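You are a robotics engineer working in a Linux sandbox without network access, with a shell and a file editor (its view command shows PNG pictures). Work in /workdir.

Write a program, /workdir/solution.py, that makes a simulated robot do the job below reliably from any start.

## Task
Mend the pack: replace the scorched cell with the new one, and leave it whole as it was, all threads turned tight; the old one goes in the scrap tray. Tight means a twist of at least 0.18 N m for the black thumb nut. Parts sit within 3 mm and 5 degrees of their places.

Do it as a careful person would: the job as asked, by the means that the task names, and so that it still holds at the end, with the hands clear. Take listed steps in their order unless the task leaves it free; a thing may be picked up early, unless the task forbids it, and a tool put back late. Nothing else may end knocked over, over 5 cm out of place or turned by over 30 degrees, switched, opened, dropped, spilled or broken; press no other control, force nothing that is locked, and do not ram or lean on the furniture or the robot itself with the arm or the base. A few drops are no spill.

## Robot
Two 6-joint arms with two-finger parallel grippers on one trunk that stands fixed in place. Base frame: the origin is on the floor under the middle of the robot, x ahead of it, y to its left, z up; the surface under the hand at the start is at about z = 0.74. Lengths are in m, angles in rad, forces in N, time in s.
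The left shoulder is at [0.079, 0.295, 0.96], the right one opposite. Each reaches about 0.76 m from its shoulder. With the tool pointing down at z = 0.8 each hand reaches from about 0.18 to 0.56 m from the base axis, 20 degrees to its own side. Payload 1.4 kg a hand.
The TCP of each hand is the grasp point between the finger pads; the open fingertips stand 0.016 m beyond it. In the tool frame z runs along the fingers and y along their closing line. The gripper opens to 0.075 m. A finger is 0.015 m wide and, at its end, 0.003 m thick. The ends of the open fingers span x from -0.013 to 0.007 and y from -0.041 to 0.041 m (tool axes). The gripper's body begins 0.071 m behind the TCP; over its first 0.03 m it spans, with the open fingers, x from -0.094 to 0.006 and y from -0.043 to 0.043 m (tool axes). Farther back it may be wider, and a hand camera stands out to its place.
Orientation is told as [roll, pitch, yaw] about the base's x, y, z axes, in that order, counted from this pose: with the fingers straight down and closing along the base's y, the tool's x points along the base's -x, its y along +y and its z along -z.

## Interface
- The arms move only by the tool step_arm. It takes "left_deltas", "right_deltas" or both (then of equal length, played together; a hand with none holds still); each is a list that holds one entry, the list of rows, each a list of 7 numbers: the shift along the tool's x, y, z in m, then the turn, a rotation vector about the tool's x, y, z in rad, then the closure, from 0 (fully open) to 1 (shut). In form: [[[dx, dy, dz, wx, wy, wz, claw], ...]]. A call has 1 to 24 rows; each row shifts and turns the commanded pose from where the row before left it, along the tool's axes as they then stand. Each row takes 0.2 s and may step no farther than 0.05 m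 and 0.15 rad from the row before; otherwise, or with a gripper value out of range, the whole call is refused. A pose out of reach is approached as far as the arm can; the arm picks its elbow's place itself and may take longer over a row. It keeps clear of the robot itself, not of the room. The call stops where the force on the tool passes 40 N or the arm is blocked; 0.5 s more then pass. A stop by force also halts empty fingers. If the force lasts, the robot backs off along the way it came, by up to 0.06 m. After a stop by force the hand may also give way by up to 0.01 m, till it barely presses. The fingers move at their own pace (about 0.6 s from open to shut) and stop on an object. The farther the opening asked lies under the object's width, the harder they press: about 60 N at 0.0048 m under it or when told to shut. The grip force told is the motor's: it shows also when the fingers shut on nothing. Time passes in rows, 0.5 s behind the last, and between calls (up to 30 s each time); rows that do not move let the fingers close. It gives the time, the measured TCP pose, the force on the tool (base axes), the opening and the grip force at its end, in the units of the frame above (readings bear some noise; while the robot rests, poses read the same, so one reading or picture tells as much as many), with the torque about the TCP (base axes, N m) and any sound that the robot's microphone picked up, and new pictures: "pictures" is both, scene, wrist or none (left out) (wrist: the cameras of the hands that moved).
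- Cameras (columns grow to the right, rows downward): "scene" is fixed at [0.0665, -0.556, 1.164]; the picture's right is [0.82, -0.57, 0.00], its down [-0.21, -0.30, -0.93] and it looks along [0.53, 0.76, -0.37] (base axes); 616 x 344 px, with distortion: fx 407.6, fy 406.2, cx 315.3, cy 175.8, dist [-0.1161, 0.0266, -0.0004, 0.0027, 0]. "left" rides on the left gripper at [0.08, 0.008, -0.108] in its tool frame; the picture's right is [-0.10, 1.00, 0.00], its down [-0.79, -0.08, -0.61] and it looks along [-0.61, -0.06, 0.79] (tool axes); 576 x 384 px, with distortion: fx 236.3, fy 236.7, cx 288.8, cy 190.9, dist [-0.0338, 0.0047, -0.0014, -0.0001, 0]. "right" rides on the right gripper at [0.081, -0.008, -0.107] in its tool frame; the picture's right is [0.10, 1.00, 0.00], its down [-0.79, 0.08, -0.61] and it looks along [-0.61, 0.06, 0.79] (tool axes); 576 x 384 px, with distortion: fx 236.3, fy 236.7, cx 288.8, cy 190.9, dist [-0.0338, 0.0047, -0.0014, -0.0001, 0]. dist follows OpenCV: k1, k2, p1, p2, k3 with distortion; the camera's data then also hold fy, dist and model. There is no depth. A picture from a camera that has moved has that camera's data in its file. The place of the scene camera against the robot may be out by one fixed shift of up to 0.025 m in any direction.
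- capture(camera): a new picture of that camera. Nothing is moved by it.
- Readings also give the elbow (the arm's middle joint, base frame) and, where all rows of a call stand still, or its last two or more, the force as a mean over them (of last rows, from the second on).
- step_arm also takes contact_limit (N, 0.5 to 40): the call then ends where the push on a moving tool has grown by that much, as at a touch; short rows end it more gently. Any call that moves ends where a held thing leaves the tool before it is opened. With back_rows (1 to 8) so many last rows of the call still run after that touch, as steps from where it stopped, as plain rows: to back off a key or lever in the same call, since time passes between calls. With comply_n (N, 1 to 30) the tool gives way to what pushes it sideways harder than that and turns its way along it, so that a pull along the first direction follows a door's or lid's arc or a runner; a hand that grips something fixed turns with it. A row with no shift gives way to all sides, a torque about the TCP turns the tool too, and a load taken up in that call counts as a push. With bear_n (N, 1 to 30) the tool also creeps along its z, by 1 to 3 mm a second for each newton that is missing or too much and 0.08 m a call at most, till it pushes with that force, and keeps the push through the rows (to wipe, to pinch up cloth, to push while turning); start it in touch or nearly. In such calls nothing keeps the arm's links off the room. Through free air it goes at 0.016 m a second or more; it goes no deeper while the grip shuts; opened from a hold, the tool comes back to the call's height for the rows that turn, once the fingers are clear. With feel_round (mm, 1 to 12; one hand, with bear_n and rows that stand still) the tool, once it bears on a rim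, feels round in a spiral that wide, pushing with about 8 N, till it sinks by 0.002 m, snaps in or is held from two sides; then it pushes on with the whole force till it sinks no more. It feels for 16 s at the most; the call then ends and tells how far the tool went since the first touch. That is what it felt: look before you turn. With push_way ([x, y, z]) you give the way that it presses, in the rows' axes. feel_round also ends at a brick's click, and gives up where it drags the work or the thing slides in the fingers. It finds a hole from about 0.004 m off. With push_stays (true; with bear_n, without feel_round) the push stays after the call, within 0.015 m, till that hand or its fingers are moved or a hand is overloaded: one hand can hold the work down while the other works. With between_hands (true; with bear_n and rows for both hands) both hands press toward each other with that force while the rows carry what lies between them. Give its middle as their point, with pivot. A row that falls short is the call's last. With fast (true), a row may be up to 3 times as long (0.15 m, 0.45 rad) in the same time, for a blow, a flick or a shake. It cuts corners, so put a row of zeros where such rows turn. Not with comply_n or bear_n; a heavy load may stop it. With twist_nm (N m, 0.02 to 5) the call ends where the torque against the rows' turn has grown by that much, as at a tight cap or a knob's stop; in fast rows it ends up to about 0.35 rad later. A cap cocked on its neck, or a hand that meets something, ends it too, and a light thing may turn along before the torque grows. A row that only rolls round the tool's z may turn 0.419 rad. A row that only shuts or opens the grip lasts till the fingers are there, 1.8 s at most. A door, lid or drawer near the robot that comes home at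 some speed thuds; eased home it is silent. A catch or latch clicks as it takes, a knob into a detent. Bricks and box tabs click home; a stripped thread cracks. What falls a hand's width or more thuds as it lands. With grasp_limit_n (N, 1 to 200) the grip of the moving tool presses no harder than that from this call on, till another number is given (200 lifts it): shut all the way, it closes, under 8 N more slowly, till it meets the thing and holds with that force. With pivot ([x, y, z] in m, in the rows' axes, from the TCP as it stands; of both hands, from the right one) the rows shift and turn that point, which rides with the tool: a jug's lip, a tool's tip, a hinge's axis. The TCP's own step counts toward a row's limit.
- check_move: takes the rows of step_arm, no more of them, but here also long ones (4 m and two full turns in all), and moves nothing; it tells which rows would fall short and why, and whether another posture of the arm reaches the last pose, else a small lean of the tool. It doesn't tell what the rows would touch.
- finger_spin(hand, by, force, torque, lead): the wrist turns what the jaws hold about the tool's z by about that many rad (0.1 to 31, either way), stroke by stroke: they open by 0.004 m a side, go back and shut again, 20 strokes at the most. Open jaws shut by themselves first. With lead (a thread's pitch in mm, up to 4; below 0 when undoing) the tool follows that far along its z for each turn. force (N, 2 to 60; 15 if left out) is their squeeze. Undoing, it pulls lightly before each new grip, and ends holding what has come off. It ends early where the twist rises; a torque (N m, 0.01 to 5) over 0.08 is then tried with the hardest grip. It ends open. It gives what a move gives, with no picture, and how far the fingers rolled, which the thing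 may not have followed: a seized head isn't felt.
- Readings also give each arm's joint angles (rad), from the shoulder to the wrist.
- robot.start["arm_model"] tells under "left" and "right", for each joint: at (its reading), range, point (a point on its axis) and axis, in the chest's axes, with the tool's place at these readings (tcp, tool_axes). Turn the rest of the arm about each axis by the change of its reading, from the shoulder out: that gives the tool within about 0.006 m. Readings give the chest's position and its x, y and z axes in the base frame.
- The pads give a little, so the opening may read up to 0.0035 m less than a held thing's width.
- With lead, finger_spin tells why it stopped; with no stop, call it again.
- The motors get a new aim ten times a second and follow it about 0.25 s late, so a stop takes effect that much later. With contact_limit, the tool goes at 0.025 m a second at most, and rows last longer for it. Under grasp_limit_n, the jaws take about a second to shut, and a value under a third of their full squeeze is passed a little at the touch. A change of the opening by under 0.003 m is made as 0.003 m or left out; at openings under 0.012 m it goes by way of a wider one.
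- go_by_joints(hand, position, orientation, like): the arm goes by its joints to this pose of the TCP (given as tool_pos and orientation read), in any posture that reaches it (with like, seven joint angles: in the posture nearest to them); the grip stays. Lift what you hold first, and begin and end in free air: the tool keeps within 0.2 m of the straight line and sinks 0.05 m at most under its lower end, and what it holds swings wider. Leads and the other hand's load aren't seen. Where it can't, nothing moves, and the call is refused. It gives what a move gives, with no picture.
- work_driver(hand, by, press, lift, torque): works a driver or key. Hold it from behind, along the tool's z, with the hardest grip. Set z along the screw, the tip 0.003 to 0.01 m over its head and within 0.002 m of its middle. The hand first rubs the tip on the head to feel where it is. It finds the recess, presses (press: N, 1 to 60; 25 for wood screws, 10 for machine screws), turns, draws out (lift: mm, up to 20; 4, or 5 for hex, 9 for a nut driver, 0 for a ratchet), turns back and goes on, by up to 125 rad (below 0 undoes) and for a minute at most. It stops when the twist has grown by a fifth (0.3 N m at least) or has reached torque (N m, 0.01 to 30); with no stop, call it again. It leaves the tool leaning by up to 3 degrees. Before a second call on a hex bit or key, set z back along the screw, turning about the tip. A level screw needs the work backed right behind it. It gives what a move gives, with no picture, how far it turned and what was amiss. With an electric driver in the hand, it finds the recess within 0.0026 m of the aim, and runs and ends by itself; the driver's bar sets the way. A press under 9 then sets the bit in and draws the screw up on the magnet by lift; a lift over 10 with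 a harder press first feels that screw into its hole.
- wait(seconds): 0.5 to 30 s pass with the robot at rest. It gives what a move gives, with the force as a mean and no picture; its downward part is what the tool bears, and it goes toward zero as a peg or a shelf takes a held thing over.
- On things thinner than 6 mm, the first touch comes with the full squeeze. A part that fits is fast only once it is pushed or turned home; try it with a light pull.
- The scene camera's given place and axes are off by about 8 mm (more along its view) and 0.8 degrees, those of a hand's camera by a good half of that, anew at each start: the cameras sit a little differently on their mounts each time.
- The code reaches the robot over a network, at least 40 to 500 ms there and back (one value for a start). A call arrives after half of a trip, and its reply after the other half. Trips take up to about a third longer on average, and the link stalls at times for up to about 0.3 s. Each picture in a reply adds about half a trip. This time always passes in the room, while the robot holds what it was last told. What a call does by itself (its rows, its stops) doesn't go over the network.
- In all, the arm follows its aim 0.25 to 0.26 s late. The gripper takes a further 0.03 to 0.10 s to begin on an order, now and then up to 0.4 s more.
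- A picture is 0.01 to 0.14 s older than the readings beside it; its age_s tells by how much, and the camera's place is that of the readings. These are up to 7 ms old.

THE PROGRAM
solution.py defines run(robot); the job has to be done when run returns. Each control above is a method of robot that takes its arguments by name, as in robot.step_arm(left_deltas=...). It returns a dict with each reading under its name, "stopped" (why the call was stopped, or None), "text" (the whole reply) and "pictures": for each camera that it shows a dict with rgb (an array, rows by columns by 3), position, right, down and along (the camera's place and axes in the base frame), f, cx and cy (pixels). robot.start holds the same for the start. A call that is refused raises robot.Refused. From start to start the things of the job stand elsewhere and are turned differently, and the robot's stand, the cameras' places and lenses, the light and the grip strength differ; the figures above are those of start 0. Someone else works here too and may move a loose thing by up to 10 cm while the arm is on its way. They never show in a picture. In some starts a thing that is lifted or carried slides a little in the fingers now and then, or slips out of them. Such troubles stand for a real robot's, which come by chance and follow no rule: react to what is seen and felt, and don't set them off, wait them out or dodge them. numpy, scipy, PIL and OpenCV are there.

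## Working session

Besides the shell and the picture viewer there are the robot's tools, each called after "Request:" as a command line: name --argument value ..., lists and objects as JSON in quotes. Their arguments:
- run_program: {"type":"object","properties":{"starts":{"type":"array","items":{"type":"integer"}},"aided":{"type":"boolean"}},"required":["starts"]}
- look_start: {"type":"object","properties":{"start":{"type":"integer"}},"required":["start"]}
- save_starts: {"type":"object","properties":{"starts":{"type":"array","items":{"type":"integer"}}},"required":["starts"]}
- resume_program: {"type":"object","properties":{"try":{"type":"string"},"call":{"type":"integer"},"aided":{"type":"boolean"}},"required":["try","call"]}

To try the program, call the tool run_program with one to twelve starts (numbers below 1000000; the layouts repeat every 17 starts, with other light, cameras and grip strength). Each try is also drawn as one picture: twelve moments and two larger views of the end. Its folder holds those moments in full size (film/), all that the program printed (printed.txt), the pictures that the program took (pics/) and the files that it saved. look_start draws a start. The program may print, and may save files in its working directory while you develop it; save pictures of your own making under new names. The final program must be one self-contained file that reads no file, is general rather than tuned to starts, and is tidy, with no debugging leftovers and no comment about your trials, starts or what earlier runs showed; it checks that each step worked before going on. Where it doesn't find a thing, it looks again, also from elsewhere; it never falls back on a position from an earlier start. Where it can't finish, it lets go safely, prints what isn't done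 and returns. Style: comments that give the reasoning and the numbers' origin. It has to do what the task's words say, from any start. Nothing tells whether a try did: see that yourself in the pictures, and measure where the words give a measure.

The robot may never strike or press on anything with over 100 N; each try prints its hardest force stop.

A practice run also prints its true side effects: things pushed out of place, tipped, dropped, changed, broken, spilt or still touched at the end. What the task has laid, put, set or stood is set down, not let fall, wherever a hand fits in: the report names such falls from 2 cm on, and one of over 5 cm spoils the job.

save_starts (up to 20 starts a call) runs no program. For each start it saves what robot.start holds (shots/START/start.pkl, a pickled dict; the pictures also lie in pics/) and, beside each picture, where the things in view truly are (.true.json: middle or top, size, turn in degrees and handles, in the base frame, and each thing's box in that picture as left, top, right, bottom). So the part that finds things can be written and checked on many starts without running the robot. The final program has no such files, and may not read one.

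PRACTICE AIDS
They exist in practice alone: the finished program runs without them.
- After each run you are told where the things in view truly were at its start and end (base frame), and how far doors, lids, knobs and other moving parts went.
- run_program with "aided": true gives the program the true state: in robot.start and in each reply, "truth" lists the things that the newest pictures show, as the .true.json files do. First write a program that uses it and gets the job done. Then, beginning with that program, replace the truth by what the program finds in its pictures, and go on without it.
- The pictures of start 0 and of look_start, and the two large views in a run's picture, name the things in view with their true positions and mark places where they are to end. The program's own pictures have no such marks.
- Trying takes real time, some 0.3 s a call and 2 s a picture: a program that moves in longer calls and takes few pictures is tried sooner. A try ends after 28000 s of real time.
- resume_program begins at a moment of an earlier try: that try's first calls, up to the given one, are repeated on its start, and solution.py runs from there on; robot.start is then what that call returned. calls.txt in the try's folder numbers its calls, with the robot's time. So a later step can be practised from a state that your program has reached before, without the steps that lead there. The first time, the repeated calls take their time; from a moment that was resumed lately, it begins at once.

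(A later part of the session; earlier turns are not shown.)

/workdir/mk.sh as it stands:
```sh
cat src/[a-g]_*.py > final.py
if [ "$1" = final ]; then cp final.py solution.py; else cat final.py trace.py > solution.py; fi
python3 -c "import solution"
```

```bash
cd /workdir && cat src/f_hands.py
```

```text
# ---------------------------------------------------------------- picking and placing

# Where a part is to go: the poses that will do, a bonus for each, and the motions (in the bench frame)
# that the hand must be able to make from there.
Goals = namedtuple("Goals", "places bonus motions")
LIFT = up([0, 30 * MM])
TOUCH = 6.5  # N; on the way down, the joints' friction alone reads up to 4
REGRASP = 0.06  # the merit that one more putting down and picking up is worth


class Handler(Bench):
    """Moves parts about. A hand pose's merit is mainly the room, in rad, that it leaves the arm's joints."""

    def room(self, arm, part, hands, relief, motions):
        """The joints' room at these hand poses and through the motions; -1 where the hand would touch something."""
        shape, flat = part.shape, hands.reshape(-1, 4, 4)
        room = np.full(len(flat), -1.0)
        fingers = np.vstack([finger_points(part.opening), finger_points(shape.width)])
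        # The hand has to point down, with its jaws about level.
        at = np.flatnonzero((flat[:, 2, 2] < -np.cos(shape.slant)) & (np.abs(flat[:, 2, 1]) < 0.3))
        at = at[relief.gap(flat[at], BODY_POINTS, 10 * MM) > 8 * MM]
        at = at[relief.gap(flat[at], fingers, 0.3 * part.clearance) > 1.5 * MM]
        room[at] = np.inf
        for motion in motions:
            room[at] = np.minimum(room[at], in_batches(lambda some: arm.solve(some)[1], motion @ flat[at], 3000))
            at = at[room[at] > 0]
        # A near miss counts like a cramped joint.
        room[at] = np.minimum(room[at], np.maximum(0.12, 10 * relief.gap(flat[at], BODY_POINTS, 20 * MM)))
        return room.reshape(hands.shape[:-2])

    def rate(self, arm, part, goals, grasps, least=0.06):
        """The merit of handling a part at each goal, in each of its spins, by each grasp, given the least room."""
        hands = (goals.places[:, None] @ part.shape.spins)[:, :, None] @ grasps
        room = self.room(arm, part, hands, self.relief(part), goals.motions)
        # At a tilt of 25 degrees a finger's wedge stands upright; from the front the camera sees the most.
        tilt, roll, facing = hands[..., 2, 0] + np.sin(25 * DEG), hands[..., 2, 1], hands[..., 0, 0]
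        taste = -0.1 * np.abs(tilt) - 0.3 * np.abs(roll) - 0.03 * facing
        merit = np.minimum(room, 0.25) + taste - 0.03 * (arm is not self.arm) + np.reshape(goals.bonus, (-1, 1, 1))
        return np.where(room > least, merit, -np.inf)

    def space(self, part, places, booked=()):
        """How far the part would be, at these poses, from anything but bare mat and from the berths of `booked`."""
        free = self.bare & (self.relief(part).within(Relief.CELL) == 0)
        for other in booked:
            free[Relief.cells(apply(other.berth, other.shape.points))] = False
        free = cv2.distanceTransform(free.astype(np.uint8), cv2.DIST_L2, 5) * Relief.CELL
        return in_batches(lambda some: free[Relief.cells(apply(some, part.shape.sparse))].min(-1), places)

    def clearings(self, part, rest, yaws, count, apart):
        """The best places on the mat where the part can be put down in this rest."""
        spots = Relief.spots(10 * MM, (0.3, 0.4))
        places = pose(spots)[:, None] @ turn(yaws) @ rest
        booked = [other for other in self.things if other.seated and other.berth is not None and other is not part]
        # An open finger needs 15 mm beside the part; 35 mm also leave room for a neighbour's, and for a part to roll.
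        spare = self.space(part, places, booked)
        bonus = 4 * np.minimum(spare - 35 * MM, 0) - 0.2 * (spare <= 15 * MM)
        bonus[self.space(part, places) <= 15 * MM] = -np.inf
        # Beside and behind the pack the leaflet is in the way of hand and sight, so the mat before it comes first.
        bonus -= (0.5 * norm(spots[:, :2] - part.nook, axis=1) + 0.3 * (spots[:, 0] > -65 * MM))[:, None]
        best, chosen = bonus.max(1), []
        while len(chosen) < count and best.max() > -np.inf:
            chosen.append(best.argmax())
            best[norm(spots - spots[chosen[-1]], axis=1) < apart] = -np.inf
        fine = bonus[chosen] > -np.inf
        return Goals(places[chosen][fine], bonus[chosen][fine], LIFT)

    def berths(self, part):
        """Where a part can be stood once it is off the pack. Few places suit a long one, so all are weighed."""
        if part.shape.is_round:
            return self.clearings(part, part.shape.rests[0], np.zeros(1), 20, 30 * MM)
        return self.clearings(part, part.shape.rests[0], np.arange(-30, 31, 15) * DEG, 1000, 14 * MM)

    def detours(self, part, direct):
        """Ways to a goal by putting the part down and taking it anew, from the merits of the direct ones.

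        Returns the merit of each arm's each grasp, and the places to put it down with the merit of going on.
        """
        shape, yaws = part.shape, np.arange(0, 360, 30) * DEG
        if shape.is_round:
            halts = [self.clearings(part, halt, yaws if halt[2, 2] < 0.99 else yaws[:1], 5, 80 * MM)
                     for halt in shape.halts]
        else:
            halts = [self.berths(part)]
        halts = Goals(np.vstack([halt.places for halt in halts]), 0, LIFT)
        settled = halts._replace(places=np.reshape([shape.laid(place, 0) for place in halts.places], (-1, 4, 4)))
        puts, picks = (np.array([self.rate(arm, part, goals, shape.grasps).max(1) for arm in self.arms])
                       for goals in (halts, settled))  # by arm, halt and grasp
        held = direct
        for _ in range(3):
            onward = np.minimum(picks, held[:, None]).max((0, 2), initial=-np.inf) - REGRASP
            held = np.maximum(direct, np.minimum(puts, onward[:, None]).max(1, initial=-np.inf))
        return held, halts, onward

    def direct(self, part, goals):
        """For each arm and grasp, the merit of the best goal."""
        merits = np.array([self.rate(arm, part, goals, part.shape.grasps) for arm in self.arms])
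        return merits.max((1, 2), initial=-np.inf)

    def best_grasp(self, part, goals):
        """The arm, and the tool's pose on the part, by which it is best brought to one of the goals; or None."""
        shape = part.shape
        # A lying cell may be taken askew, since the closing jaws turn it square to them.
        lying = shape.width * 2 < shape.size and abs(part.pose[2, 2]) < 0.5
        skews = np.arange(-30, 31, 10) * DEG if lying else np.zeros(1)
        places = turn(skews, Z, apply(part.pose, shape.grip * Z)) @ part.pose
        here = Goals(places, -0.5 * np.abs(skews), up([0, shape.draw if part.seated else 30 * MM]))
        picks = np.array([self.rate(arm, part, here, shape.grasps) for arm in self.arms])  # by arm, skew, spin, grasp
        picks[:, skews != 0] -= np.where(shape.unusual, np.inf, 0)
        held = self.direct(part, goals)
        if np.minimum(picks.max((1, 2)), held).max() < 0 and picks.max() > -np.inf:
            held = self.detours(part, held)[0]
        # The weaker end decides, and the other breaks ties.
        held = held[:, None, None]
        merit = np.minimum(picks, held) + 0.1 * (picks + held) - 0.1 * shape.unusual
        if merit.max() == -np.inf:
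            return None
        arm, skew, spin, grasp = np.unravel_index(merit.argmax(), merit.shape)
        return self.arms[arm], inv(part.pose) @ places[skew] @ shape.spins[spin] @ shape.grasps[grasp]

    def choose_grasp(self, part, goals):
        """The best grasp of the usual kind; for a part that is hemmed in, one with narrow jaws or from another side."""
        for shape in (STRIP, STRIP_BY_ENDS) if part is self.strip else (part.shape,):
            for clearance in (WIDE, NARROW):
                part.shape, part.clearance = shape, clearance
                choice = self.best_grasp(part, goals)
                if choice:
                    return choice
        self.travel(tool_pose(part.middle, 0, 25 * DEG), roughly=True)
        self.watch(part, 3, 3)
        raise Mishap(f"no grasp brings the {part.name} to its place")

    def fetch(self, part, goals):
        """Gets the part into a hand so that it can be brought to one of the goals, and returns that one."""
        for _ in range(4):
            arm, grasp = (part.holder, None) if part.holder else self.choose_grasp(part, goals)
            if arm is not self.arm:
                self.use(arm)
            if not part.holder:
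                self.pick(part, grasp)
            goal = self.best_goal(part, goals)
            if goal is not None:
                return goal
            _, halts, onward = self.detours(part, self.direct(part, goals))
            halt = self.best_goal(part, halts, onward)
            if halt is None:
                self.shed(part)
            else:
                self.set_down(part, halt)
        raise Mishap(f"the {part.name} doesn't come to lie right")

    def best_goal(self, part, goals, onward=np.inf):
        """The best of the goals for the part as it is held, or None. A grasp may cost half of the planned room."""
        merit = self.rate(self.arm, part, goals, inv(part.pose)[None], least=0.03)[..., 0]
        merit = np.minimum(merit, np.reshape(onward, (-1, 1))) + 0.1 * merit
        if merit.max(initial=-np.inf) == -np.inf:
            return None
        place, spin = np.unravel_index(merit.argmax(), merit.shape)
        return goals.places[place] @ part.shape.spins[spin]

    def watch(self, thing, shift, angle, in_jaws=False):
        """Looks at a thing, which has to be where it was."""
        if not self.look(thing, shift, angle, in_jaws):
            raise Mishap(f"the {thing.name} isn't where it was")
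        for other in self.lost():
            self.spot(other)
            if other.missing:
                raise Mishap(f"the {other.name} isn't where it was")

    def pick(self, part, grasp):
        """Takes the part by this grasp, looking all the way down, and draws it clear."""
        arm, shape = self.arm, part.shape
        leeway = 1 if part.seated else 3
        self.travel(up(28 * MM) @ part.pose @ grasp)
        arm.play(arm.pause(1, part.opening))
        self.watch(part, leeway, leeway)
        if not part.seated:
            now, flipped = (self.sight.agreement(shape, part.pose @ flip) for flip in (shape.flips[0], shape.flips[-1]))
            if flipped > now + 0.1:
                part.pose = part.pose @ shape.flips[-1]
                raise Mishap(f"the {part.name} is the other way round")
            if self.room(arm, part, part.pose @ grasp, self.relief(part), LIFT[:1]) < 0:
                raise Mishap(f"the {part.name} needs another grasp")
        # At the first height the fingertips are just above it. The closer they have to pass it, the slower they go.
        for height, within in ((28 * MM, part.clearance / 4), (0, 1 * MM)):
            arm.move(up(height) @ part.pose @ grasp, 1.5 * part.clearance)
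            self.watch(part, 1.5, 1.5, in_jaws=height == 0)
            arm.settle(up(height) @ part.pose @ grasp, [GRIP], within)
        arm.play(arm.pause(1, 0), grasp_limit_n=shape.force)
        if abs(arm.width - shape.width) > 4 * MM:
            arm.play(arm.pause(1, part.opening))
            raise Mishap(f"the fingers missed the {part.name}")
        start, seated = arm.tool, part.seated
        self.hold(part, start)
        self.rise(start, shape.draw if seated else 15 * MM)
        self.look()
        # A part that has slid toward the fingertips may fall on the way, so it is put back and taken anew.
        origin = start @ inv(part.grasp)
        if norm(apply(part.pose @ part.grasp, GRIP) - GRIP) > 4 * MM:
            self.lower(origin, np.arange(self.height_over(origin) - 2 * MM, -10 * MM, -2 * MM))
            if self.height_over(origin) < 3 * MM:
                self.let_go(part.floor)
                part.seated = seated
                raise Mishap(f"the {part.name} slid in the fingers")
            self.rise(arm.tool, 10 * MM)
        part.clearance = WIDE

    def hold(self, part, hand):
        """Notes that the jaws, at this pose, have shut on the part, which sets it square and midway between them."""
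        place = inv(hand) @ part.pose
        middle = apply(place, apply(inv(place), GRIP) * Z)
        square = turn(np.arcsin(place[1, 2]), unit(np.cross(Y, place[:3, 2])), middle)
        part.pose = part.taken = pose(-middle * Y) @ square @ place
        part.holder, part.grasp, part.seated, self.arm.held = self.arm, inv(part.pose), False, part

    def rise(self, start, height):
        """Raises the hand straight up from this pose, in steps that keep it from dragging the pack sideways."""
        arm = self.arm
        for step in np.linspace(0, height, int(np.ceil(height / (9 * MM))) + 1)[1:]:
            arm.correct(arm.sideways(start, GRIP), 0.5)
            arm.move(up(step) @ start, 0.005)

    def height_over(self, goal):
        """How high the held part is over its goal."""
        part = self.arm.held
        return (apply(self.arm.tool @ part.pose, part.shape.middle) - apply(goal, part.shape.middle))[2]

    def lower(self, goal, heights, limit=TOUCH):
        """Aims the held part at these heights over its goal in turn, till it is down or pushes with `limit`.

        Returns whether it went through them freely. The arm pushes with 1.5 to 6 N for each mm that it is held back.
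        """
        arm, part = self.arm, self.arm.held
        hand = goal @ inv(part.pose)
        for height in heights:
            arm.correct(arm.sideways(hand, apply(part.pose, part.shape.middle)), 0.5)
            arm.move(up(height) @ hand, 0.005)
            if arm.push > limit:
                arm.move(up(height + arm.push / 4 * MM) @ hand, 0.005)
                return False
            if self.height_over(goal) < -0.7 * MM:
                return False
        return True

    def let_go(self, floor):
        """Opens the jaws and sees that the part stays put."""
        arm, part = self.arm, self.arm.held
        part.pose, part.floor, part.holder, arm.held = part.shape.laid(arm.tool @ part.pose, floor), floor, None, None
        arm.play(arm.pause(1, part.opening))
        self.watch(part, 2, 2, in_jaws=True)

    def set_down(self, part, goal, into=None):
        """Stands the held part on the mat, or in the tray `into`."""
        arm = self.arm
        self.travel(goal @ inv(part.pose))
        for height in (30 * MM, 10 * MM):
            if into:
                before = into.middle
                self.watch(into, 3, 2)
                goal = pose((into.middle - before) * [1, 1, 0]) @ goal
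            else:
                self.look()
            if self.lost() or not into and self.space(part, goal) < 8 * MM:
                raise Mishap(f"the place for the {part.name} isn't free")
            if self.room(arm, part, goal @ inv(part.pose), self.relief(), LIFT[:1]) < 0:
                raise Mishap(f"the {part.name} has shifted in the fingers")
            arm.move(up(height) @ goal @ inv(part.pose))
        unfelt = self.lower(goal, np.r_[6, np.arange(3, -11, -1.5)] * MM)
        if self.height_over(goal) > 7 * MM:
            raise Mishap(f"something is in the way of the {part.name}")
        if unfelt:  # a slanting hand gives way rather than pushes; left so, it would jump as the jaws open
            arm.move(up(self.height_over(goal) - 4 * MM) @ goal @ inv(part.pose), 0.005)
        self.let_go(apply(goal, part.shape.points)[:, 2].min())

    def shed(self, part):
        """The last resort for a part that sits badly in the jaws: it is let go where it or a finger meets the mat."""
        part.pose = inv(part.grasp)
        yaws = np.arange(0, 360, 30) * DEG
        for rest in part.shape.rests:
            goal = self.best_goal(part, self.clearings(part, rest, yaws, 20, 30 * MM))
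            if goal is not None:
                self.travel(goal @ part.grasp)
                self.arm.move(up(40 * MM) @ goal @ part.grasp)
                self.lower(goal, np.arange(38, -11, -2) * MM)
                return self.let_go(0)
        raise Mishap(f"there is no place to put the {part.name} down")

    def insert(self, part, goal):
        """Lowers the held part into the pack until it bears on its seat."""
        arm, shape = self.arm, part.shape

        def hand(height, offset=(0, 0, 0)):
            return pose(offset) @ up(height) @ goal @ inv(part.pose)

        # What is held hides much of the pack, so the first look is taken from a little aside.
        self.travel(hand(shape.draw, -45 * MM * X), roughly=True)
        self.look()
        self.travel(hand(0))
        self.look()
        if self.room(arm, part, hand(0), self.relief(), up([0, shape.draw])) < 0.01:
            raise Mishap(f"the {part.name} has shifted in the fingers")
        over = shape.entry + 7 * MM
        if shape.draw > over + 10 * MM:  # a cell first passes between its neighbours, with 4 mm to spare
            arm.move(hand(shape.draw + 3 * MM))
            arm.settle(hand(shape.draw + 3 * MM), apply(part.pose, shape.keys), 1.2 * MM, level=True)
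            if not self.lower(goal, np.arange(shape.draw, over, -4 * MM)):
                raise Mishap(f"the {part.name} doesn't pass")
        # A picture tells the least along its line of sight, so the retries go that way first.
        ahead, aside = unit(hand(0)[:3, 0] * [1, 1, 0]), hand(0)[:3, 1]
        for a, b in ((0, 0), (1, 0), (-1, 0), (0, 1), (0, -1), (2, 0), (-2, 0), (0, 0)):
            offset = (a * ahead + b * aside) * 1.1 * MM
            arm.move(hand(over, offset), 0.005)
            arm.wound[:] = 0
            self.look()
            arm.move(hand(shape.entry + 1.5 * MM, offset), 0.003)
            arm.settle(hand(shape.entry + 1.5 * MM, offset), apply(part.pose, shape.keys), 0.5 * MM, level=True)
            place = pose(offset) @ goal
            # Once it is well inside, a snug fit is given a firm push, though not one that slides it in the jaws.
            freely = self.lower(place, shape.entry - np.arange(0, 10, 1.5) * MM)
            if freely and self.height_over(goal) < shape.entry - 4 * MM:
                self.lower(place, np.arange(shape.entry - 12 * MM, 4 * MM, -3.5 * MM), 20)
                self.lower(place, np.arange(3, -12, -1.5) * MM, 20)
            self.look()
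            if self.height_over(goal) < min(3 * MM, shape.entry / 2):
                return
        raise Mishap(f"the {part.name} doesn't go in")
```

```bash
cd /workdir && cat src/g_job.py
```

```text
# ---------------------------------------------------------------- the job

PITCH = 1 * MM
NUT_FREE = NUT_SEAT + 5.8 * MM  # a nut leaves its thread here, still 2.5 mm down over the stud's tip
AMPLE = 0.15  # the joints' room, in rad, in which the hand rises from a nut without straying against it
# The tilted hand turns a nut about the upright, between the yaws `low` and `high`, and goes back with open jaws.
Strokes = namedtuple("Strokes", "arm tilt low high")


class Job(Handler):
    """The steps of the job. Each goes by the state that it finds, so that it can be taken up again at any point."""

    old_cell = None

    def plan_strokes(self, nut):
        """The arm and tilt with the longest stroke at this nut."""
        yaws, relief, plans = np.arange(-200, 201, 5) * DEG, self.relief(nut), []
        for arm in self.arms:
            for tilt in np.arange(20, 46, 5) * DEG:
                hands = tool_pose(apply(nut.seat, NUT.grip * Z), yaws, tilt)
                fine = self.room(arm, nut, hands, relief, LIFT) > AMPLE
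                ends = np.flatnonzero(np.diff(np.r_[0, fine, 0])).reshape(-1, 2)
                for first, last in ends:
                    span = min(yaws[last - 1] - yaws[first], 180 * DEG)
                    middle = (yaws[last - 1] + yaws[first]) / 2
                    merit = span - 1.5 * abs(tilt - 25 * DEG) - 20 * DEG * (arm is not self.arm)
                    plans.append((merit, Strokes(arm, tilt, middle - span / 2, middle + span / 2)))
        plans = [plan for plan in plans if plan[1].high - plan[1].low > 30 * DEG]
        if not plans:
            raise Unfinished(f"neither arm can turn the {nut.name}")
        return max(plans, key=lambda plan: plan[0])[1]

    @staticmethod
    def at_nut(nut, strokes, yaw, rise=0):
        """The hand round the nut at this yaw, raised by `rise`."""
        return up(nut.floor - NUT_SEAT + rise) @ tool_pose(apply(nut.seat, NUT.grip * Z), yaw, strokes.tilt)

    def on_stud(self, nut, height):
        """Notes that the nut is on its stud. There it may be on the thread, and is never just carried off."""
        nut.holder, nut.seated, self.arm.held = None, True, None
        nut.floor = float(np.clip(height, NUT_SEAT, NUT_FREE))
        nut.pose = up(nut.floor - NUT_SEAT) @ nut.seat

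    def nut_height(self, nut):
        """Looks at a nut on its stud and returns its height as seen."""
        if not self.look(nut, 0.4, 0):
            raise Mishap(f"the {nut.name} doesn't show on its stud")
        height = nut.pose[2, 3]
        self.on_stud(nut, nut.floor)
        return height

    def reach_nut(self, nut, strokes, first, other):
        """Brings the open jaws round the nut at the yaw `first`, with looks over the whole stroke from `other`."""
        if strokes.arm is not self.arm:
            self.use(strokes.arm)
        for yaw in (other, (first + other) / 2, first):
            self.travel(self.at_nut(nut, strokes, yaw))
            self.look()
        self.arm.play(self.arm.pause(1, nut.opening))
        self.arm.move(self.at_nut(nut, strokes, first))

    def stroke(self, nut, strokes, start, end, **options):
        """Shuts the jaws on the nut and turns it, following its thread. Returns whether a twist stopped it."""
        arm = self.arm
        arm.wound[:] = 0
        arm.settle(self.at_nut(nut, strokes, start), [GRIP], 1 * MM)
        arm.play(arm.pause(1, 0), grasp_limit_n=NUT.force)
        if abs(arm.width - NUT.width) > 4 * MM:
            arm.play(arm.pause(1, nut.opening))
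            raise Mishap(f"the fingers missed the {nut.name}")
        yaws = np.linspace(start, end, 25)
        rises = np.clip(nut.floor + (yaws - start) / TURN * PITCH, NUT_SEAT, NUT_FREE) - nut.floor
        stopped = arm.play(arm.rows(self.at_nut(nut, strokes, yaws, rises), 0.01), **options)
        self.on_stud(nut, nut.floor + (self.yaw(start) - start) / TURN * PITCH)
        return stopped

    def yaw(self, near):
        """The hand's yaw, within half a turn of `near`."""
        jaws = self.arm.tool[:3, 1]
        return near + (np.arctan2(-jaws[0], jaws[1]) - near + np.pi) % TURN - np.pi

    def go_back(self, nut, strokes, start):
        """Opens the jaws and takes them round the nut to the start of the next stroke."""
        arm = self.arm
        yaws = np.linspace(np.clip(self.yaw((strokes.low + strokes.high) / 2), strokes.low, strokes.high), start, 25)
        arm.play(arm.pause(3, nut.opening) + arm.rows(self.at_nut(nut, strokes, yaws)))

    def unscrew(self, nut):
        """Turns the nut off its thread, and ends holding it."""
        strokes = self.plan_strokes(nut)
        span = strokes.high - strokes.low
        self.reach_nut(nut, strokes, strokes.low, strokes.high)
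        # The last stroke straddles the thread's end, so that the nut isn't let go once it is free.
        turning = max((NUT_FREE + 0.2 * MM - nut.floor) / PITCH * TURN - span / 2, 0)
        count = int(np.ceil(turning / span))
        for index, sweep in enumerate([turning / max(count, 1)] * count + [span] * int(np.ceil(3 * TURN / span))):
            if index % 4 == 0 or index >= count - 1:
                self.nut_height(nut)
            self.stroke(nut, strokes, strokes.low, strokes.low + sweep)
            if index >= count and self.lift_off(nut):
                return
            self.go_back(nut, strokes, strokes.low)
        raise Unfinished(f"the {nut.name} doesn't come off")

    def lift_off(self, nut):
        """Raises the gripped nut a little. If the pack comes along, it is still on its thread and is put back."""
        arm, start = self.arm, self.arm.tool
        self.rise(start, 7 * MM)
        picture = arm.picture()
        self.hold(nut, start)
        # The pack's end may have risen with it, so this view is left loose and isn't learnt from.
        doubt = nut.doubt(inv(nut.pose) @ pose(GRIP), spread((1.5, 0.5, 1.5), 1))
        fit = self.fit(picture, {nut: (nut.pose, doubt)}, unsteady=spread(1.5, 1))
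        if fit.shows(1) and (inv(fit.view) @ fit.pose(1))[2, 3] > NUT_FREE + 2 * MM:
            self.rise(up(7 * MM) @ start, NUT.draw - 5 * MM)
            self.look()
            return True
        self.on_stud(nut, NUT_FREE)
        arm.move(start, 0.005)
        return False

    def start_nut(self, nut):
        """Puts the nut on its stud and turns it onto the thread before it is let go."""
        stud, tip = nut.seat[:3, 3], up(NUT_FREE - NUT_SEAT) @ nut.seat
        yaws = np.arange(0, -121, -5) * DEG
        motions = (LIFT[:, None] @ turn(np.array([0, -45, -90]) * DEG, Z, stud)).reshape(-1, 4, 4)
        goal = self.fetch(nut, Goals(tip[None], 0, motions))
        arm = self.arm
        self.insert(nut, goal)
        hands = up(-1.5 * MM) @ turn(yaws, Z, stud) @ goal @ inv(nut.pose)
        self.on_stud(nut, NUT_FREE - 0.3 * MM)
        # It goes on beyond the planned quarter turn as far as the joints have ample room.
        room = arm.solve(LIFT[:, None] @ hands)[1].min(0)
        hands = hands[np.logical_and.accumulate(room > AMPLE * (yaws < -92 * DEG))]
        arm.play((arm.rows(hands, 0.008) if len(hands) else []) + arm.pause(2))
        arm.play(arm.pause(1, nut.opening))
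        self.nut_height(nut)

    def screw_on(self, nut):
        """Runs the nut down and turns it tight."""
        if not nut.seated:
            self.start_nut(nut)
        strokes = self.plan_strokes(nut)
        span = strokes.high - strokes.low
        self.reach_nut(nut, strokes, strokes.high, strokes.low)
        for index in range(int(9 * TURN / span)):
            if index % 4 == 0:
                seen = self.nut_height(nut)
                if abs(seen - nut.floor) > 1 * MM:
                    self.on_stud(nut, seen)
            if self.stroke(nut, strokes, strokes.high, strokes.low, twist_nm=0.3) and self.is_tight(nut, strokes):
                self.arm.play(self.arm.pause(1, nut.opening))
                if self.nut_height(nut) < NUT_SEAT + 1.2 * MM:
                    return self.on_stud(nut, NUT_SEAT)
                self.unscrew(nut)
                raise Mishap(f"the {nut.name} jammed above the cover")
            self.go_back(nut, strokes, strokes.high)
        raise Unfinished(f"the {nut.name} doesn't get tight")

    def is_tight(self, nut, strokes):
        """Turns the gripped nut on by small steps, and tells whether the twist at rest gets to 0.38 N m.

        That is the 0.18 asked for and 0.2 for the joints' friction in the reading. The jaws slip at about 0.55.
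        """
        arm = self.arm
        yaw = self.yaw((strokes.low + strokes.high) / 2)
        for yaw in np.arange(yaw - 3 * DEG, max(yaw - 30 * DEG, strokes.low - 4 * DEG), -4 * DEG):
            arm.play(arm.rows(self.at_nut(nut, strokes, yaw)) + arm.pause(3))
            if arm.twist > 0.38:
                return True
        return False

    def book_berths(self):
        """Keeps the long parts' best places free for them: those within reach of a hand that reaches the pack."""
        for part in (self.strip, self.cover):
            goals, grasps = self.berths(part), part.shape.grasps
            merits = [np.where(arm.solve(part.seat @ grasps)[1] > 0.1, self.rate(arm, part, goals, grasps), -np.inf)
                      for arm in self.arms]
            if len(goals.places):
                part.berth = goals.places[np.max(merits, axis=(0, 2, 3)).argmax()]

    def take_off(self, part):
        """Takes a part off the pack and stands it upright on the mat."""
        if part.shape is NUT and part.seated:
            self.unscrew(part)
        if part.holder or part.seated or part.floor > 1 * MM or part.pose[2, 2] < 0.9:
            self.set_down(part, self.fetch(part, self.berths(part)))

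    def find_scorched(self):
        """Tells the scorched cell from the others by its colours."""
        for lookout in ((-60, 0, 150, 0, 25), (-60, 40, 150, -30, 25), (-70, -40, 170, 20, 15)):
            sight = self.visit(lookout)
            odds = np.array([sight.agreement(SCORCHED_CELL, cell.pose) - sight.agreement(GOOD_CELL, cell.pose)
                             for cell in self.cells])
            if (odds > 0).sum() == 1:
                cell = self.old_cell = self.cells[odds.argmax()]
                cell.name, cell.shape, self.new_cell.seat = "scorched cell", SCORCHED_CELL, cell.seat
                return
        raise Mishap("no one cell looks scorched")

    def in_tray(self, cell):
        return not cell.holder and (np.abs(apply(inv(self.tray.pose), cell.middle)) < np.array([45, 65, 45]) * MM).all()

    def scrap(self):
        """Stands the scorched cell in the scrap tray."""
        cell = self.old_cell
        if not self.in_tray(cell):
            spots = np.array([(x, y, 4) for x in (-20, 0, 20) for y in (-40, -20, 0, 20, 40)]) * MM
            places = pose(apply(self.tray.shape.laid(self.tray.pose, 0), spots))
            self.set_down(cell, self.fetch(cell, Goals(places, -norm(spots, axis=1), up([0, 45 * MM]))), into=self.tray)
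        if not self.in_tray(cell):
            raise Mishap("the scorched cell isn't in the tray")
        self.things.remove(cell)

    def is_home(self, part):
        """Whether the part lies in its seat: within 3 mm of it, the play that it has there, and fully down."""
        points = np.vstack([part.shape.keys, part.shape.middle])
        off = apply(part.pose, points) - apply(part.seat, points)
        return norm(off[:, :2], axis=1).max() < 3 * MM and np.abs(off[:, 2]).max() < 1.5 * MM

    def put_back(self, part):
        """Brings a cell, the strip or the cover into its seat."""
        if part.holder or not self.is_home(part):
            self.insert(part, self.fetch(part, Goals(part.seat[None], 0, up([0, part.shape.draw]))))
            self.let_go(part.seat[2, 3])
        if not self.is_home(part):
            raise Mishap(f"the {part.name} isn't down in its seat")
        part.pose, part.seated = part.shape.laid(part.pose, part.seat[2, 3]), True

    def recover(self, thing):
        """Finds a missing thing. Nothing can lie this near its seat but in it, or for a nut on its stud."""
        self.find(thing)
        off = None if thing.seat is None else thing.middle - apply(thing.seat, thing.shape.middle)
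        thing.seated = off is not None and norm(off[:2]) < 8 * MM and abs(off[2]) < 7.5 * MM and thing.pose[2, 2] > 0.9
        if thing.seated and thing.shape is NUT:
            self.on_stud(thing, thing.pose[2, 3])
        elif thing.seated:
            thing.pose, thing.floor = thing.seat, thing.seat[2, 3]

    def steps(self):
        """The job in its order: what is to be done, the method that does it, and the part for that."""
        return [("look over the bench", self.survey), ("find room for the parts", self.book_berths),
                *((f"take off the {part.name}", self.take_off, part) for part in (*self.nuts, self.cover, self.strip)),
                ("find the scorched cell", self.find_scorched), ("put the scorched cell in the tray", self.scrap),
                *((f"put in the {part.name}", self.put_back, part) for part in (self.new_cell, self.strip, self.cover)),
                *((f"screw on the {nut.name}", self.screw_on, nut) for nut in self.nuts[::-1]),
                ("make sure that the first nut is still tight", self.screw_on, self.nuts[1])]

    def unclench(self):
        """Opens jaws that a mishap has left shut with nothing to carry: they may be on a nut that is on its thread."""
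        if self.arm.claw == 1 and not self.arm.held:
            self.arm.play(self.arm.pause(1, self.arm.width + 2 * WIDE))

    def persist(self, what, step, *parts):
        """Does a step of the job, taking it up again after a mishap, once all things are found again."""
        for _ in range(12):
            try:
                self.unclench()
                for thing in self.lost() if self.sight else []:
                    self.recover(thing)
                return step(*parts)
            except (Mishap, np.linalg.LinAlgError) as mishap:  # a fit that breaks down calls for a new picture too
                print(f"While trying to {what}: {mishap}.")
        raise Unfinished("it went wrong twelve times")

    def retire(self):
        """Puts down what is still held, and takes the hands away."""
        self.unclench()
        if self.arm.held:
            self.shed(self.arm.held)
        for arm in sorted(self.arms, key=lambda arm: arm is not self.arm):
            self.route(arm, arm.home)


def run(robot):
    job = Job(robot)
    steps = job.steps()
    try:
        while steps:
            job.persist(*steps[0])
            del steps[0]
        print("The pack is mended.")
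    except Unfinished as reason:
        print(f"Stopped, as {reason}. Not done: {'; '.join(step[0] for step in steps)}.")
    for _ in range(3):
        try:
            return job.retire()
        except Mishap as mishap:
            print(f"While taking the hands away: {mishap}.")
```

```bash
cd /workdir && sh mk.sh final && cmp final.py solution.py && cp final.py final_041.py && rm -rf src_041 && cp -r src src_041 && awk 'length>120' solution.py | wc -l && grep -n "open(\|pickle\|truth" solution.py; pgrep -fa python; free -m
```

```text
0
               total        used        free      shared  buff/cache   available
Mem:            3984         401        3501          13         326        3583
Swap:              0           0           0
```

Request:
run_program --starts '[239,240,241,242,244,246,247,248,249,251]' --aided false

```text
start 239: the program ran to its end; ended at 1627 s after 804 calls; force stops 0; side effects: none; picture: runs/041_start239/film.png
truly, at the start (base frame, m): green cell middle [0.49, 0.16, 0.784], turned -90.0 degrees; green cell middle [0.49, 0.13, 0.784], turned -90.0 degrees; green cell middle [0.49, 0.1, 0.784], turned -90.0 degrees; new cell middle [0.45, 0.266, 0.772], turned 69.0 degrees; green cell middle [0.49, 0.04, 0.784], turned -90.0 degrees; pack cover middle [0.49, 0.1, 0.824], turned -90.0 degrees; black thumb nut middle [0.49, 0.187, 0.844], turned -90.0 degrees; black thumb nut middle [0.49, 0.013, 0.844], turned -90.0 degrees; scorched cell middle [0.49, 0.07, 0.784], turned -90.0 degrees; scrap top [0.49, -0.17, 0.744], turned -90.0 degrees; five-cell pack base middle [0.49, 0.1, 0.797], turned -90.0 degrees; scrap tray middle [0.49, -0.17, 0.757], turned -90.0 degrees
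truly, at the end (base frame, m): green cell middle [0.49, 0.16, 0.784], turned -90.0 degrees; green cell middle [0.49, 0.13, 0.784], turned -90.0 degrees; green cell middle [0.49, 0.1, 0.784], turned -90.0 degrees; new cell middle [0.49, 0.07, 0.784], turned -14.0 degrees; green cell middle [0.49, 0.04, 0.784], turned -90.0 degrees; pack cover middle [0.49, 0.1, 0.824], turned -90.0 degrees; black thumb nut middle [0.49, 0.187, 0.844], turned -112.0 degrees; black thumb nut middle [0.49, 0.013, 0.844], turned -108.0 degrees; scorched cell middle [0.49, -0.17, 0.776], turned -166.0 degrees; scrap top [0.49, -0.17, 0.744], turned -90.0 degrees
The pack is mended.

start 240: the program ran to its end; ended at 2034 s after 957 calls; force stops 0; side effects: none; picture: runs/041_start240/film.png
truly, at the start (base frame, m): green cell middle [0.54, 0.16, 0.784], turned -90.0 degrees; green cell middle [0.54, 0.13, 0.784], turned -90.0 degrees; green cell middle [0.54, 0.1, 0.784], turned -90.0 degrees; new cell middle [0.629, 0.187, 0.772], turned -91.0 degrees; green cell middle [0.54, 0.04, 0.784], turned -90.0 degrees; pack cover middle [0.54, 0.1, 0.824], turned -90.0 degrees; black thumb nut middle [0.54, 0.187, 0.844], turned -90.0 degrees; black thumb nut middle [0.54, 0.013, 0.844], turned -90.0 degrees; scorched cell middle [0.54, 0.07, 0.784], turned -90.0 degrees; scrap top [0.54, -0.17, 0.744], turned -90.0 degrees; five-cell pack base middle [0.54, 0.1, 0.797], turned -90.0 degrees; scrap tray middle [0.54, -0.17, 0.757], turned -90.0 degrees
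truly, at the end (base frame, m): green cell middle [0.54, 0.16, 0.784], turned -90.0 degrees; green cell middle [0.54, 0.13, 0.784], turned -90.0 degrees; green cell middle [0.54, 0.1, 0.784], turned -90.0 degrees; new cell middle [0.54, 0.07, 0.784], turned -165.0 degrees; green cell middle [0.54, 0.04, 0.784], turned -90.0 degrees; pack cover middle [0.541, 0.1, 0.824], turned -90.0 degrees; black thumb nut middle [0.54, 0.187, 0.844], turned -107.0 degrees; black thumb nut middle [0.54, 0.013, 0.844], turned -97.0 degrees; scorched cell middle [0.541, -0.15, 0.776], turned 32.0 degrees; scrap top [0.54, -0.17, 0.744], turned -90.0 degrees
While trying to put in the new cell: the new cell slid in the fingers.
While trying to put in the new cell: the new cell slid in the fingers.
The pack is mended.

start 241: the program ran to its end; ended at 1994 s after 894 calls; force stops 0; side effects: none; picture: runs/041_start241/film.png
truly, at the start (base frame, m): new cell middle [0.599, 0.287, 0.772], turned 34.0 degrees; green cell middle [0.54, 0.04, 0.784], turned -90.0 degrees; pack cover middle [0.54, 0.1, 0.824], turned -90.0 degrees; black thumb nut middle [0.54, 0.013, 0.844], turned -90.0 degrees; scorched cell middle [0.54, 0.07, 0.784], turned -90.0 degrees; scrap top [0.54, -0.17, 0.744], turned -90.0 degrees; scrap tray middle [0.54, -0.17, 0.757], turned -90.0 degrees; five-cell pack base middle [0.54, 0.1, 0.797], turned -90.0 degrees
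truly, at the end (base frame, m): green cell middle [0.54, 0.161, 0.784], turned -90.0 degrees; green cell middle [0.54, 0.13, 0.784], turned -90.0 degrees; green cell middle [0.54, 0.1, 0.784], turned -90.0 degrees; new cell middle [0.54, 0.07, 0.784], turned -46.0 degrees; green cell middle [0.54, 0.04, 0.784], turned -90.0 degrees; pack cover middle [0.54, 0.101, 0.824], turned -90.0 degrees; black thumb nut middle [0.54, 0.187, 0.844], turned -150.0 degrees; black thumb nut middle [0.54, 0.013, 0.844], turned -93.0 degrees; scorched cell middle [0.54, -0.148, 0.776], turned 16.0 degrees; scrap top [0.54, -0.17, 0.744], turned -90.0 degrees
While trying to take off the left nut: the left nut slipped out of the fingers.
The pack is mended.

start 242: the program ran to its end; ended at 1583 s after 792 calls; force stops 0; side effects: none; picture: runs/041_start242/film.png
truly, at the start (base frame, m): green cell middle [0.49, 0.11, 0.784], turned -90.0 degrees; green cell middle [0.49, 0.08, 0.784], turned -90.0 degrees; green cell middle [0.49, 0.05, 0.784], turned -90.0 degrees; new cell middle [0.395, 0.258, 0.772], turned -83.0 degrees; green cell middle [0.49, -0.01, 0.784], turned -90.0 degrees; pack cover middle [0.49, 0.05, 0.824], turned -90.0 degrees; black thumb nut middle [0.49, 0.137, 0.844], turned -90.0 degrees; black thumb nut middle [0.49, -0.037, 0.844], turned -90.0 degrees; scorched cell middle [0.49, 0.02, 0.784], turned -90.0 degrees; scrap top [0.49, -0.22, 0.744], turned -90.0 degrees; five-cell pack base middle [0.49, 0.05, 0.797], turned -90.0 degrees; scrap tray middle [0.49, -0.22, 0.757], turned -90.0 degrees
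truly, at the end (base frame, m): green cell middle [0.49, 0.111, 0.784], turned -90.0 degrees; green cell middle [0.49, 0.081, 0.784], turned -90.0 degrees; green cell middle [0.49, 0.05, 0.784], turned -90.0 degrees; new cell middle [0.49, 0.021, 0.784], turned -156.0 degrees; green cell middle [0.489, -0.01, 0.784], turned -90.0 degrees; pack cover middle [0.491, 0.051, 0.824], turned -90.0 degrees; black thumb nut middle [0.49, 0.137, 0.844], turned -49.0 degrees; black thumb nut middle [0.49, -0.037, 0.844], turned -131.0 degrees; scorched cell middle [0.492, -0.219, 0.776], turned -166.0 degrees; scrap top [0.49, -0.22, 0.744], turned -90.0 degrees; scrap tray middle [0.49, -0.22, 0.757], turned -90.0 degrees
The pack is mended.

start 244: the program ran to its end; ended at 1637 s after 805 calls; force stops 0; side effects: none; picture: runs/041_start244/film.png
truly, at the start (base frame, m): green cell middle [0.49, 0.16, 0.784], turned -90.0 degrees; green cell middle [0.49, 0.13, 0.784], turned -90.0 degrees; green cell middle [0.49, 0.1, 0.784], turned -90.0 degrees; new cell middle [0.468, 0.273, 0.772], turned 99.0 degrees; green cell middle [0.49, 0.04, 0.784], turned -90.0 degrees; pack cover middle [0.49, 0.1, 0.824], turned -90.0 degrees; black thumb nut middle [0.49, 0.187, 0.844], turned -90.0 degrees; black thumb nut middle [0.49, 0.013, 0.844], turned -90.0 degrees; scorched cell middle [0.49, 0.07, 0.784], turned -90.0 degrees; scrap top [0.49, -0.17, 0.744], turned -90.0 degrees; scrap tray middle [0.49, -0.17, 0.757], turned -90.0 degrees; five-cell pack base middle [0.49, 0.1, 0.797], turned -90.0 degrees
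truly, at the end (base frame, m): green cell middle [0.49, 0.16, 0.784], turned -90.0 degrees; green cell middle [0.49, 0.13, 0.784], turned -90.0 degrees; green cell middle [0.49, 0.1, 0.784], turned -90.0 degrees; new cell middle [0.49, 0.07, 0.784], turned 17.0 degrees; green cell middle [0.49, 0.04, 0.784], turned -90.0 degrees; pack cover middle [0.49, 0.101, 0.824], turned -90.0 degrees; black thumb nut middle [0.49, 0.187, 0.844], turned -124.0 degrees; black thumb nut middle [0.49, 0.013, 0.844], turned -104.0 degrees; scorched cell middle [0.491, -0.17, 0.776], turned -166.0 degrees; scrap top [0.49, -0.17, 0.744], turned -90.0 degrees
The pack is mended.

start 246: the program ran to its end; ended at 1858 s after 972 calls; force stops 0; side effects: none; picture: runs/041_start246/film.png
truly, at the start (base frame, m): green cell middle [0.54, 0.16, 0.784], turned -90.0 degrees; green cell middle [0.54, 0.13, 0.784], turned -90.0 degrees; green cell middle [0.54, 0.1, 0.784], turned -90.0 degrees; new cell middle [0.446, 0.413, 0.772], turned 25.0 degrees; green cell middle [0.54, 0.04, 0.784], turned -90.0 degrees; pack cover middle [0.54, 0.1, 0.824], turned -90.0 degrees; black thumb nut middle [0.54, 0.187, 0.844], turned -90.0 degrees; black thumb nut middle [0.54, 0.013, 0.844], turned -90.0 degrees; scorched cell middle [0.54, 0.07, 0.784], turned -90.0 degrees; scrap top [0.54, -0.17, 0.744], turned -90.0 degrees; five-cell pack base middle [0.54, 0.1, 0.797], turned -90.0 degrees; scrap tray middle [0.54, -0.17, 0.757], turned -90.0 degrees
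truly, at the end (base frame, m): green cell middle [0.54, 0.16, 0.784], turned -90.0 degrees; green cell middle [0.54, 0.13, 0.784], turned -90.0 degrees; green cell middle [0.54, 0.1, 0.784], turned -90.0 degrees; new cell middle [0.54, 0.071, 0.784], turned -62.0 degrees; green cell middle [0.54, 0.04, 0.784], turned -90.0 degrees; pack cover middle [0.539, 0.101, 0.824], turned -90.0 degrees; black thumb nut middle [0.54, 0.187, 0.844], turned -90.0 degrees; black thumb nut middle [0.54, 0.013, 0.844], turned -79.0 degrees; scorched cell middle [0.539, -0.17, 0.776], turned 15.0 degrees; scrap top [0.54, -0.17, 0.744], turned -90.0 degrees
While trying to take off the right nut: the right nut has shifted in the fingers.
The pack is mended.

start 247: the program ran to its end; ended at 2028 s after 1065 calls; force stops 0; side effects: none; picture: runs/041_start247/film.png
truly, at the start (base frame, m): green cell middle [0.54, 0.16, 0.784], turned -90.0 degrees; green cell middle [0.54, 0.13, 0.784], turned -90.0 degrees; green cell middle [0.54, 0.1, 0.784], turned -90.0 degrees; new cell middle [0.617, 0.264, 0.772], turned -48.0 degrees; green cell middle [0.54, 0.04, 0.784], turned -90.0 degrees; pack cover middle [0.54, 0.1, 0.824], turned -90.0 degrees; black thumb nut middle [0.54, 0.187, 0.844], turned -90.0 degrees; black thumb nut middle [0.54, 0.013, 0.844], turned -90.0 degrees; scorched cell middle [0.54, 0.07, 0.784], turned -90.0 degrees; scrap top [0.54, -0.17, 0.744], turned -90.0 degrees; five-cell pack base middle [0.54, 0.1, 0.797], turned -90.0 degrees; scrap tray middle [0.54, -0.17, 0.757], turned -90.0 degrees
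truly, at the end (base frame, m): green cell middle [0.54, 0.161, 0.784], turned -90.0 degrees; green cell middle [0.54, 0.13, 0.784], turned -90.0 degrees; green cell middle [0.54, 0.101, 0.784], turned -90.0 degrees; new cell middle [0.539, 0.071, 0.784], turned -123.0 degrees; green cell middle [0.539, 0.04, 0.784], turned -90.0 degrees; pack cover middle [0.54, 0.101, 0.824], turned -90.0 degrees; black thumb nut middle [0.54, 0.187, 0.844], turned -125.0 degrees; black thumb nut middle [0.54, 0.013, 0.844], turned -94.0 degrees; scorched cell middle [0.543, -0.17, 0.776], turned -12.0 degrees; scrap top [0.54, -0.17, 0.744], turned -90.0 degrees
While trying to take off the cover: the cover slid in the fingers.
While trying to put the scorched cell in the tray: the scrap tray isn't where it was.
While trying to put the scorched cell in the tray: the scrap tray isn't where it was.
While trying to put the scorched cell in the tray: the scrap tray isn't where it was.
While trying to put in the contact strip: the contact strip isn't down in its seat.
While trying to screw on the left nut: the left nut isn't where it was.
The pack is mended.

start 248: the program ran to its end; ended at 1917 s after 984 calls; force stops 0; side effects: none; picture: runs/041_start248/film.png
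truly, at the start (base frame, m): green cell middle [0.54, 0.16, 0.784], turned -90.0 degrees; green cell middle [0.54, 0.13, 0.784], turned -90.0 degrees; green cell middle [0.54, 0.1, 0.784], turned -90.0 degrees; new cell middle [0.631, 0.05, 0.772], turned 80.0 degrees; green cell middle [0.54, 0.04, 0.784], turned -90.0 degrees; pack cover middle [0.54, 0.1, 0.824], turned -90.0 degrees; black thumb nut middle [0.54, 0.187, 0.844], turned -90.0 degrees; black thumb nut middle [0.54, 0.013, 0.844], turned -90.0 degrees; scorched cell middle [0.54, 0.07, 0.784], turned -90.0 degrees; scrap top [0.54, -0.17, 0.744], turned -90.0 degrees; five-cell pack base middle [0.54, 0.1, 0.797], turned -90.0 degrees; scrap tray middle [0.54, -0.17, 0.757], turned -90.0 degrees
truly, at the end (base frame, m): green cell middle [0.54, 0.161, 0.784], turned -90.0 degrees; green cell middle [0.54, 0.13, 0.784], turned -90.0 degrees; green cell middle [0.54, 0.1, 0.784], turned -90.0 degrees; new cell middle [0.54, 0.07, 0.784], turned 13.0 degrees; green cell middle [0.54, 0.04, 0.784], turned -90.0 degrees; pack cover middle [0.54, 0.101, 0.824], turned -91.0 degrees; black thumb nut middle [0.54, 0.187, 0.844], turned -117.0 degrees; black thumb nut middle [0.54, 0.013, 0.844], turned -71.0 degrees; scorched cell middle [0.523, -0.169, 0.776], turned 15.0 degrees; scrap top [0.54, -0.17, 0.744], turned -90.0 degrees
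While trying to take off the right nut: the right nut has shifted in the fingers.
The pack is mended.

start 249: the program ran to its end; ended at 1526 s after 751 calls; force stops 0; side effects: none; picture: runs/041_start249/film.png
truly, at the start (base frame, m): green cell middle [0.49, 0.21, 0.784], turned -90.0 degrees; green cell middle [0.49, 0.18, 0.784], turned -90.0 degrees; green cell middle [0.49, 0.15, 0.784], turned -90.0 degrees; new cell middle [0.567, 0.35, 0.772], turned -56.0 degrees; green cell middle [0.49, 0.09, 0.784], turned -90.0 degrees; pack cover middle [0.49, 0.15, 0.824], turned -90.0 degrees; black thumb nut middle [0.49, 0.237, 0.844], turned -90.0 degrees; black thumb nut middle [0.49, 0.063, 0.844], turned -90.0 degrees; scorched cell middle [0.49, 0.12, 0.784], turned -90.0 degrees; scrap top [0.49, -0.12, 0.744], turned -90.0 degrees; five-cell pack base middle [0.49, 0.15, 0.797], turned -90.0 degrees; scrap tray middle [0.49, -0.12, 0.757], turned -90.0 degrees
truly, at the end (base frame, m): green cell middle [0.49, 0.21, 0.784], turned -90.0 degrees; green cell middle [0.49, 0.18, 0.784], turned -90.0 degrees; green cell middle [0.49, 0.15, 0.784], turned -90.0 degrees; new cell middle [0.49, 0.12, 0.784], turned -130.0 degrees; green cell middle [0.49, 0.09, 0.784], turned -90.0 degrees; pack cover middle [0.49, 0.151, 0.824], turned -90.0 degrees; black thumb nut middle [0.49, 0.237, 0.844], turned -107.0 degrees; black thumb nut middle [0.49, 0.063, 0.844], turned -100.0 degrees; scorched cell middle [0.471, -0.08, 0.776], turned -45.0 degrees; scrap top [0.49, -0.12, 0.744], turned -90.0 degrees
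The pack is mended.

start 251: the program ran to its end; ended at 2019 s after 970 calls; force stops 0; side effects: none; picture: runs/041_start251/film.png
truly, at the start (base frame, m): green cell middle [0.54, 0.16, 0.784], turned -90.0 degrees; green cell middle [0.54, 0.13, 0.784], turned -90.0 degrees; green cell middle [0.54, 0.1, 0.784], turned -90.0 degrees; new cell middle [0.481, 0.3, 0.772], turned -110.0 degrees; green cell middle [0.54, 0.04, 0.784], turned -90.0 degrees; pack cover middle [0.54, 0.1, 0.824], turned -90.0 degrees; black thumb nut middle [0.54, 0.187, 0.844], turned -90.0 degrees; black thumb nut middle [0.54, 0.013, 0.844], turned -90.0 degrees; scorched cell middle [0.54, 0.07, 0.784], turned -90.0 degrees; scrap top [0.54, -0.17, 0.744], turned -90.0 degrees; scrap tray middle [0.54, -0.17, 0.757], turned -90.0 degrees; five-cell pack base middle [0.54, 0.1, 0.797], turned -90.0 degrees
truly, at the end (base frame, m): green cell middle [0.541, 0.16, 0.784], turned -90.0 degrees; green cell middle [0.541, 0.13, 0.784], turned -90.0 degrees; green cell middle [0.541, 0.099, 0.784], turned -90.0 degrees; new cell middle [0.541, 0.07, 0.784], turned 163.0 degrees; green cell middle [0.541, 0.039, 0.784], turned -90.0 degrees; contact strip middle [0.428, 0.103, 0.747], turned -94.0 degrees; pack cover middle [0.361, 0.099, 0.752], turned -90.0 degrees; black thumb nut middle [0.441, 0.24, 0.748], turned -89.0 degrees; black thumb nut middle [0.439, -0.087, 0.748], turned -19.0 degrees; scorched cell middle [0.54, -0.165, 0.776], turned -34.0 degrees; scrap top [0.54, -0.17, 0.744], turned -90.0 degrees
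While trying to take off the right nut: the right nut has shifted in the fingers.
While trying to put the scorched cell in the tray: a pose is out of the left arm's reach.
While trying to put the scorched cell in the tray: the left arm fell short.
While trying to put the scorched cell in the tray: the scorched cell slipped out of the fingers.
While trying to put the scorched cell in the tray: the scorched cell is the other way round.
While trying to put in the contact strip: the contact strip isn't where it was.
While trying to put in the contact strip: the contact strip isn't where it was.
While trying to put in the contact strip: the contact strip isn't where it was.
While trying to put in the contact strip: the contact strip isn't where it was.
While trying to put in the contact strip: the contact strip isn't where it was.
While trying to put in the contact strip: the contact strip isn't where it was.
While trying to put in the contact strip: the contact strip isn't where it was.
While trying to put in the contact strip: the contact strip isn't where it was.
While trying to put in the contact strip: the contact strip isn't where it was.
While trying to put in the contact strip: the contact strip isn't where it was.
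While trying to put in the contact strip: the contact strip isn't where it was.
While trying to put in the contact strip: the contact strip isn't where it was.
Stopped, as it went wrong twelve times. Not done: put in the contact strip; put in the cover; screw on the right nut; screw on the left nut; make sure that the first nut is still tight.
```

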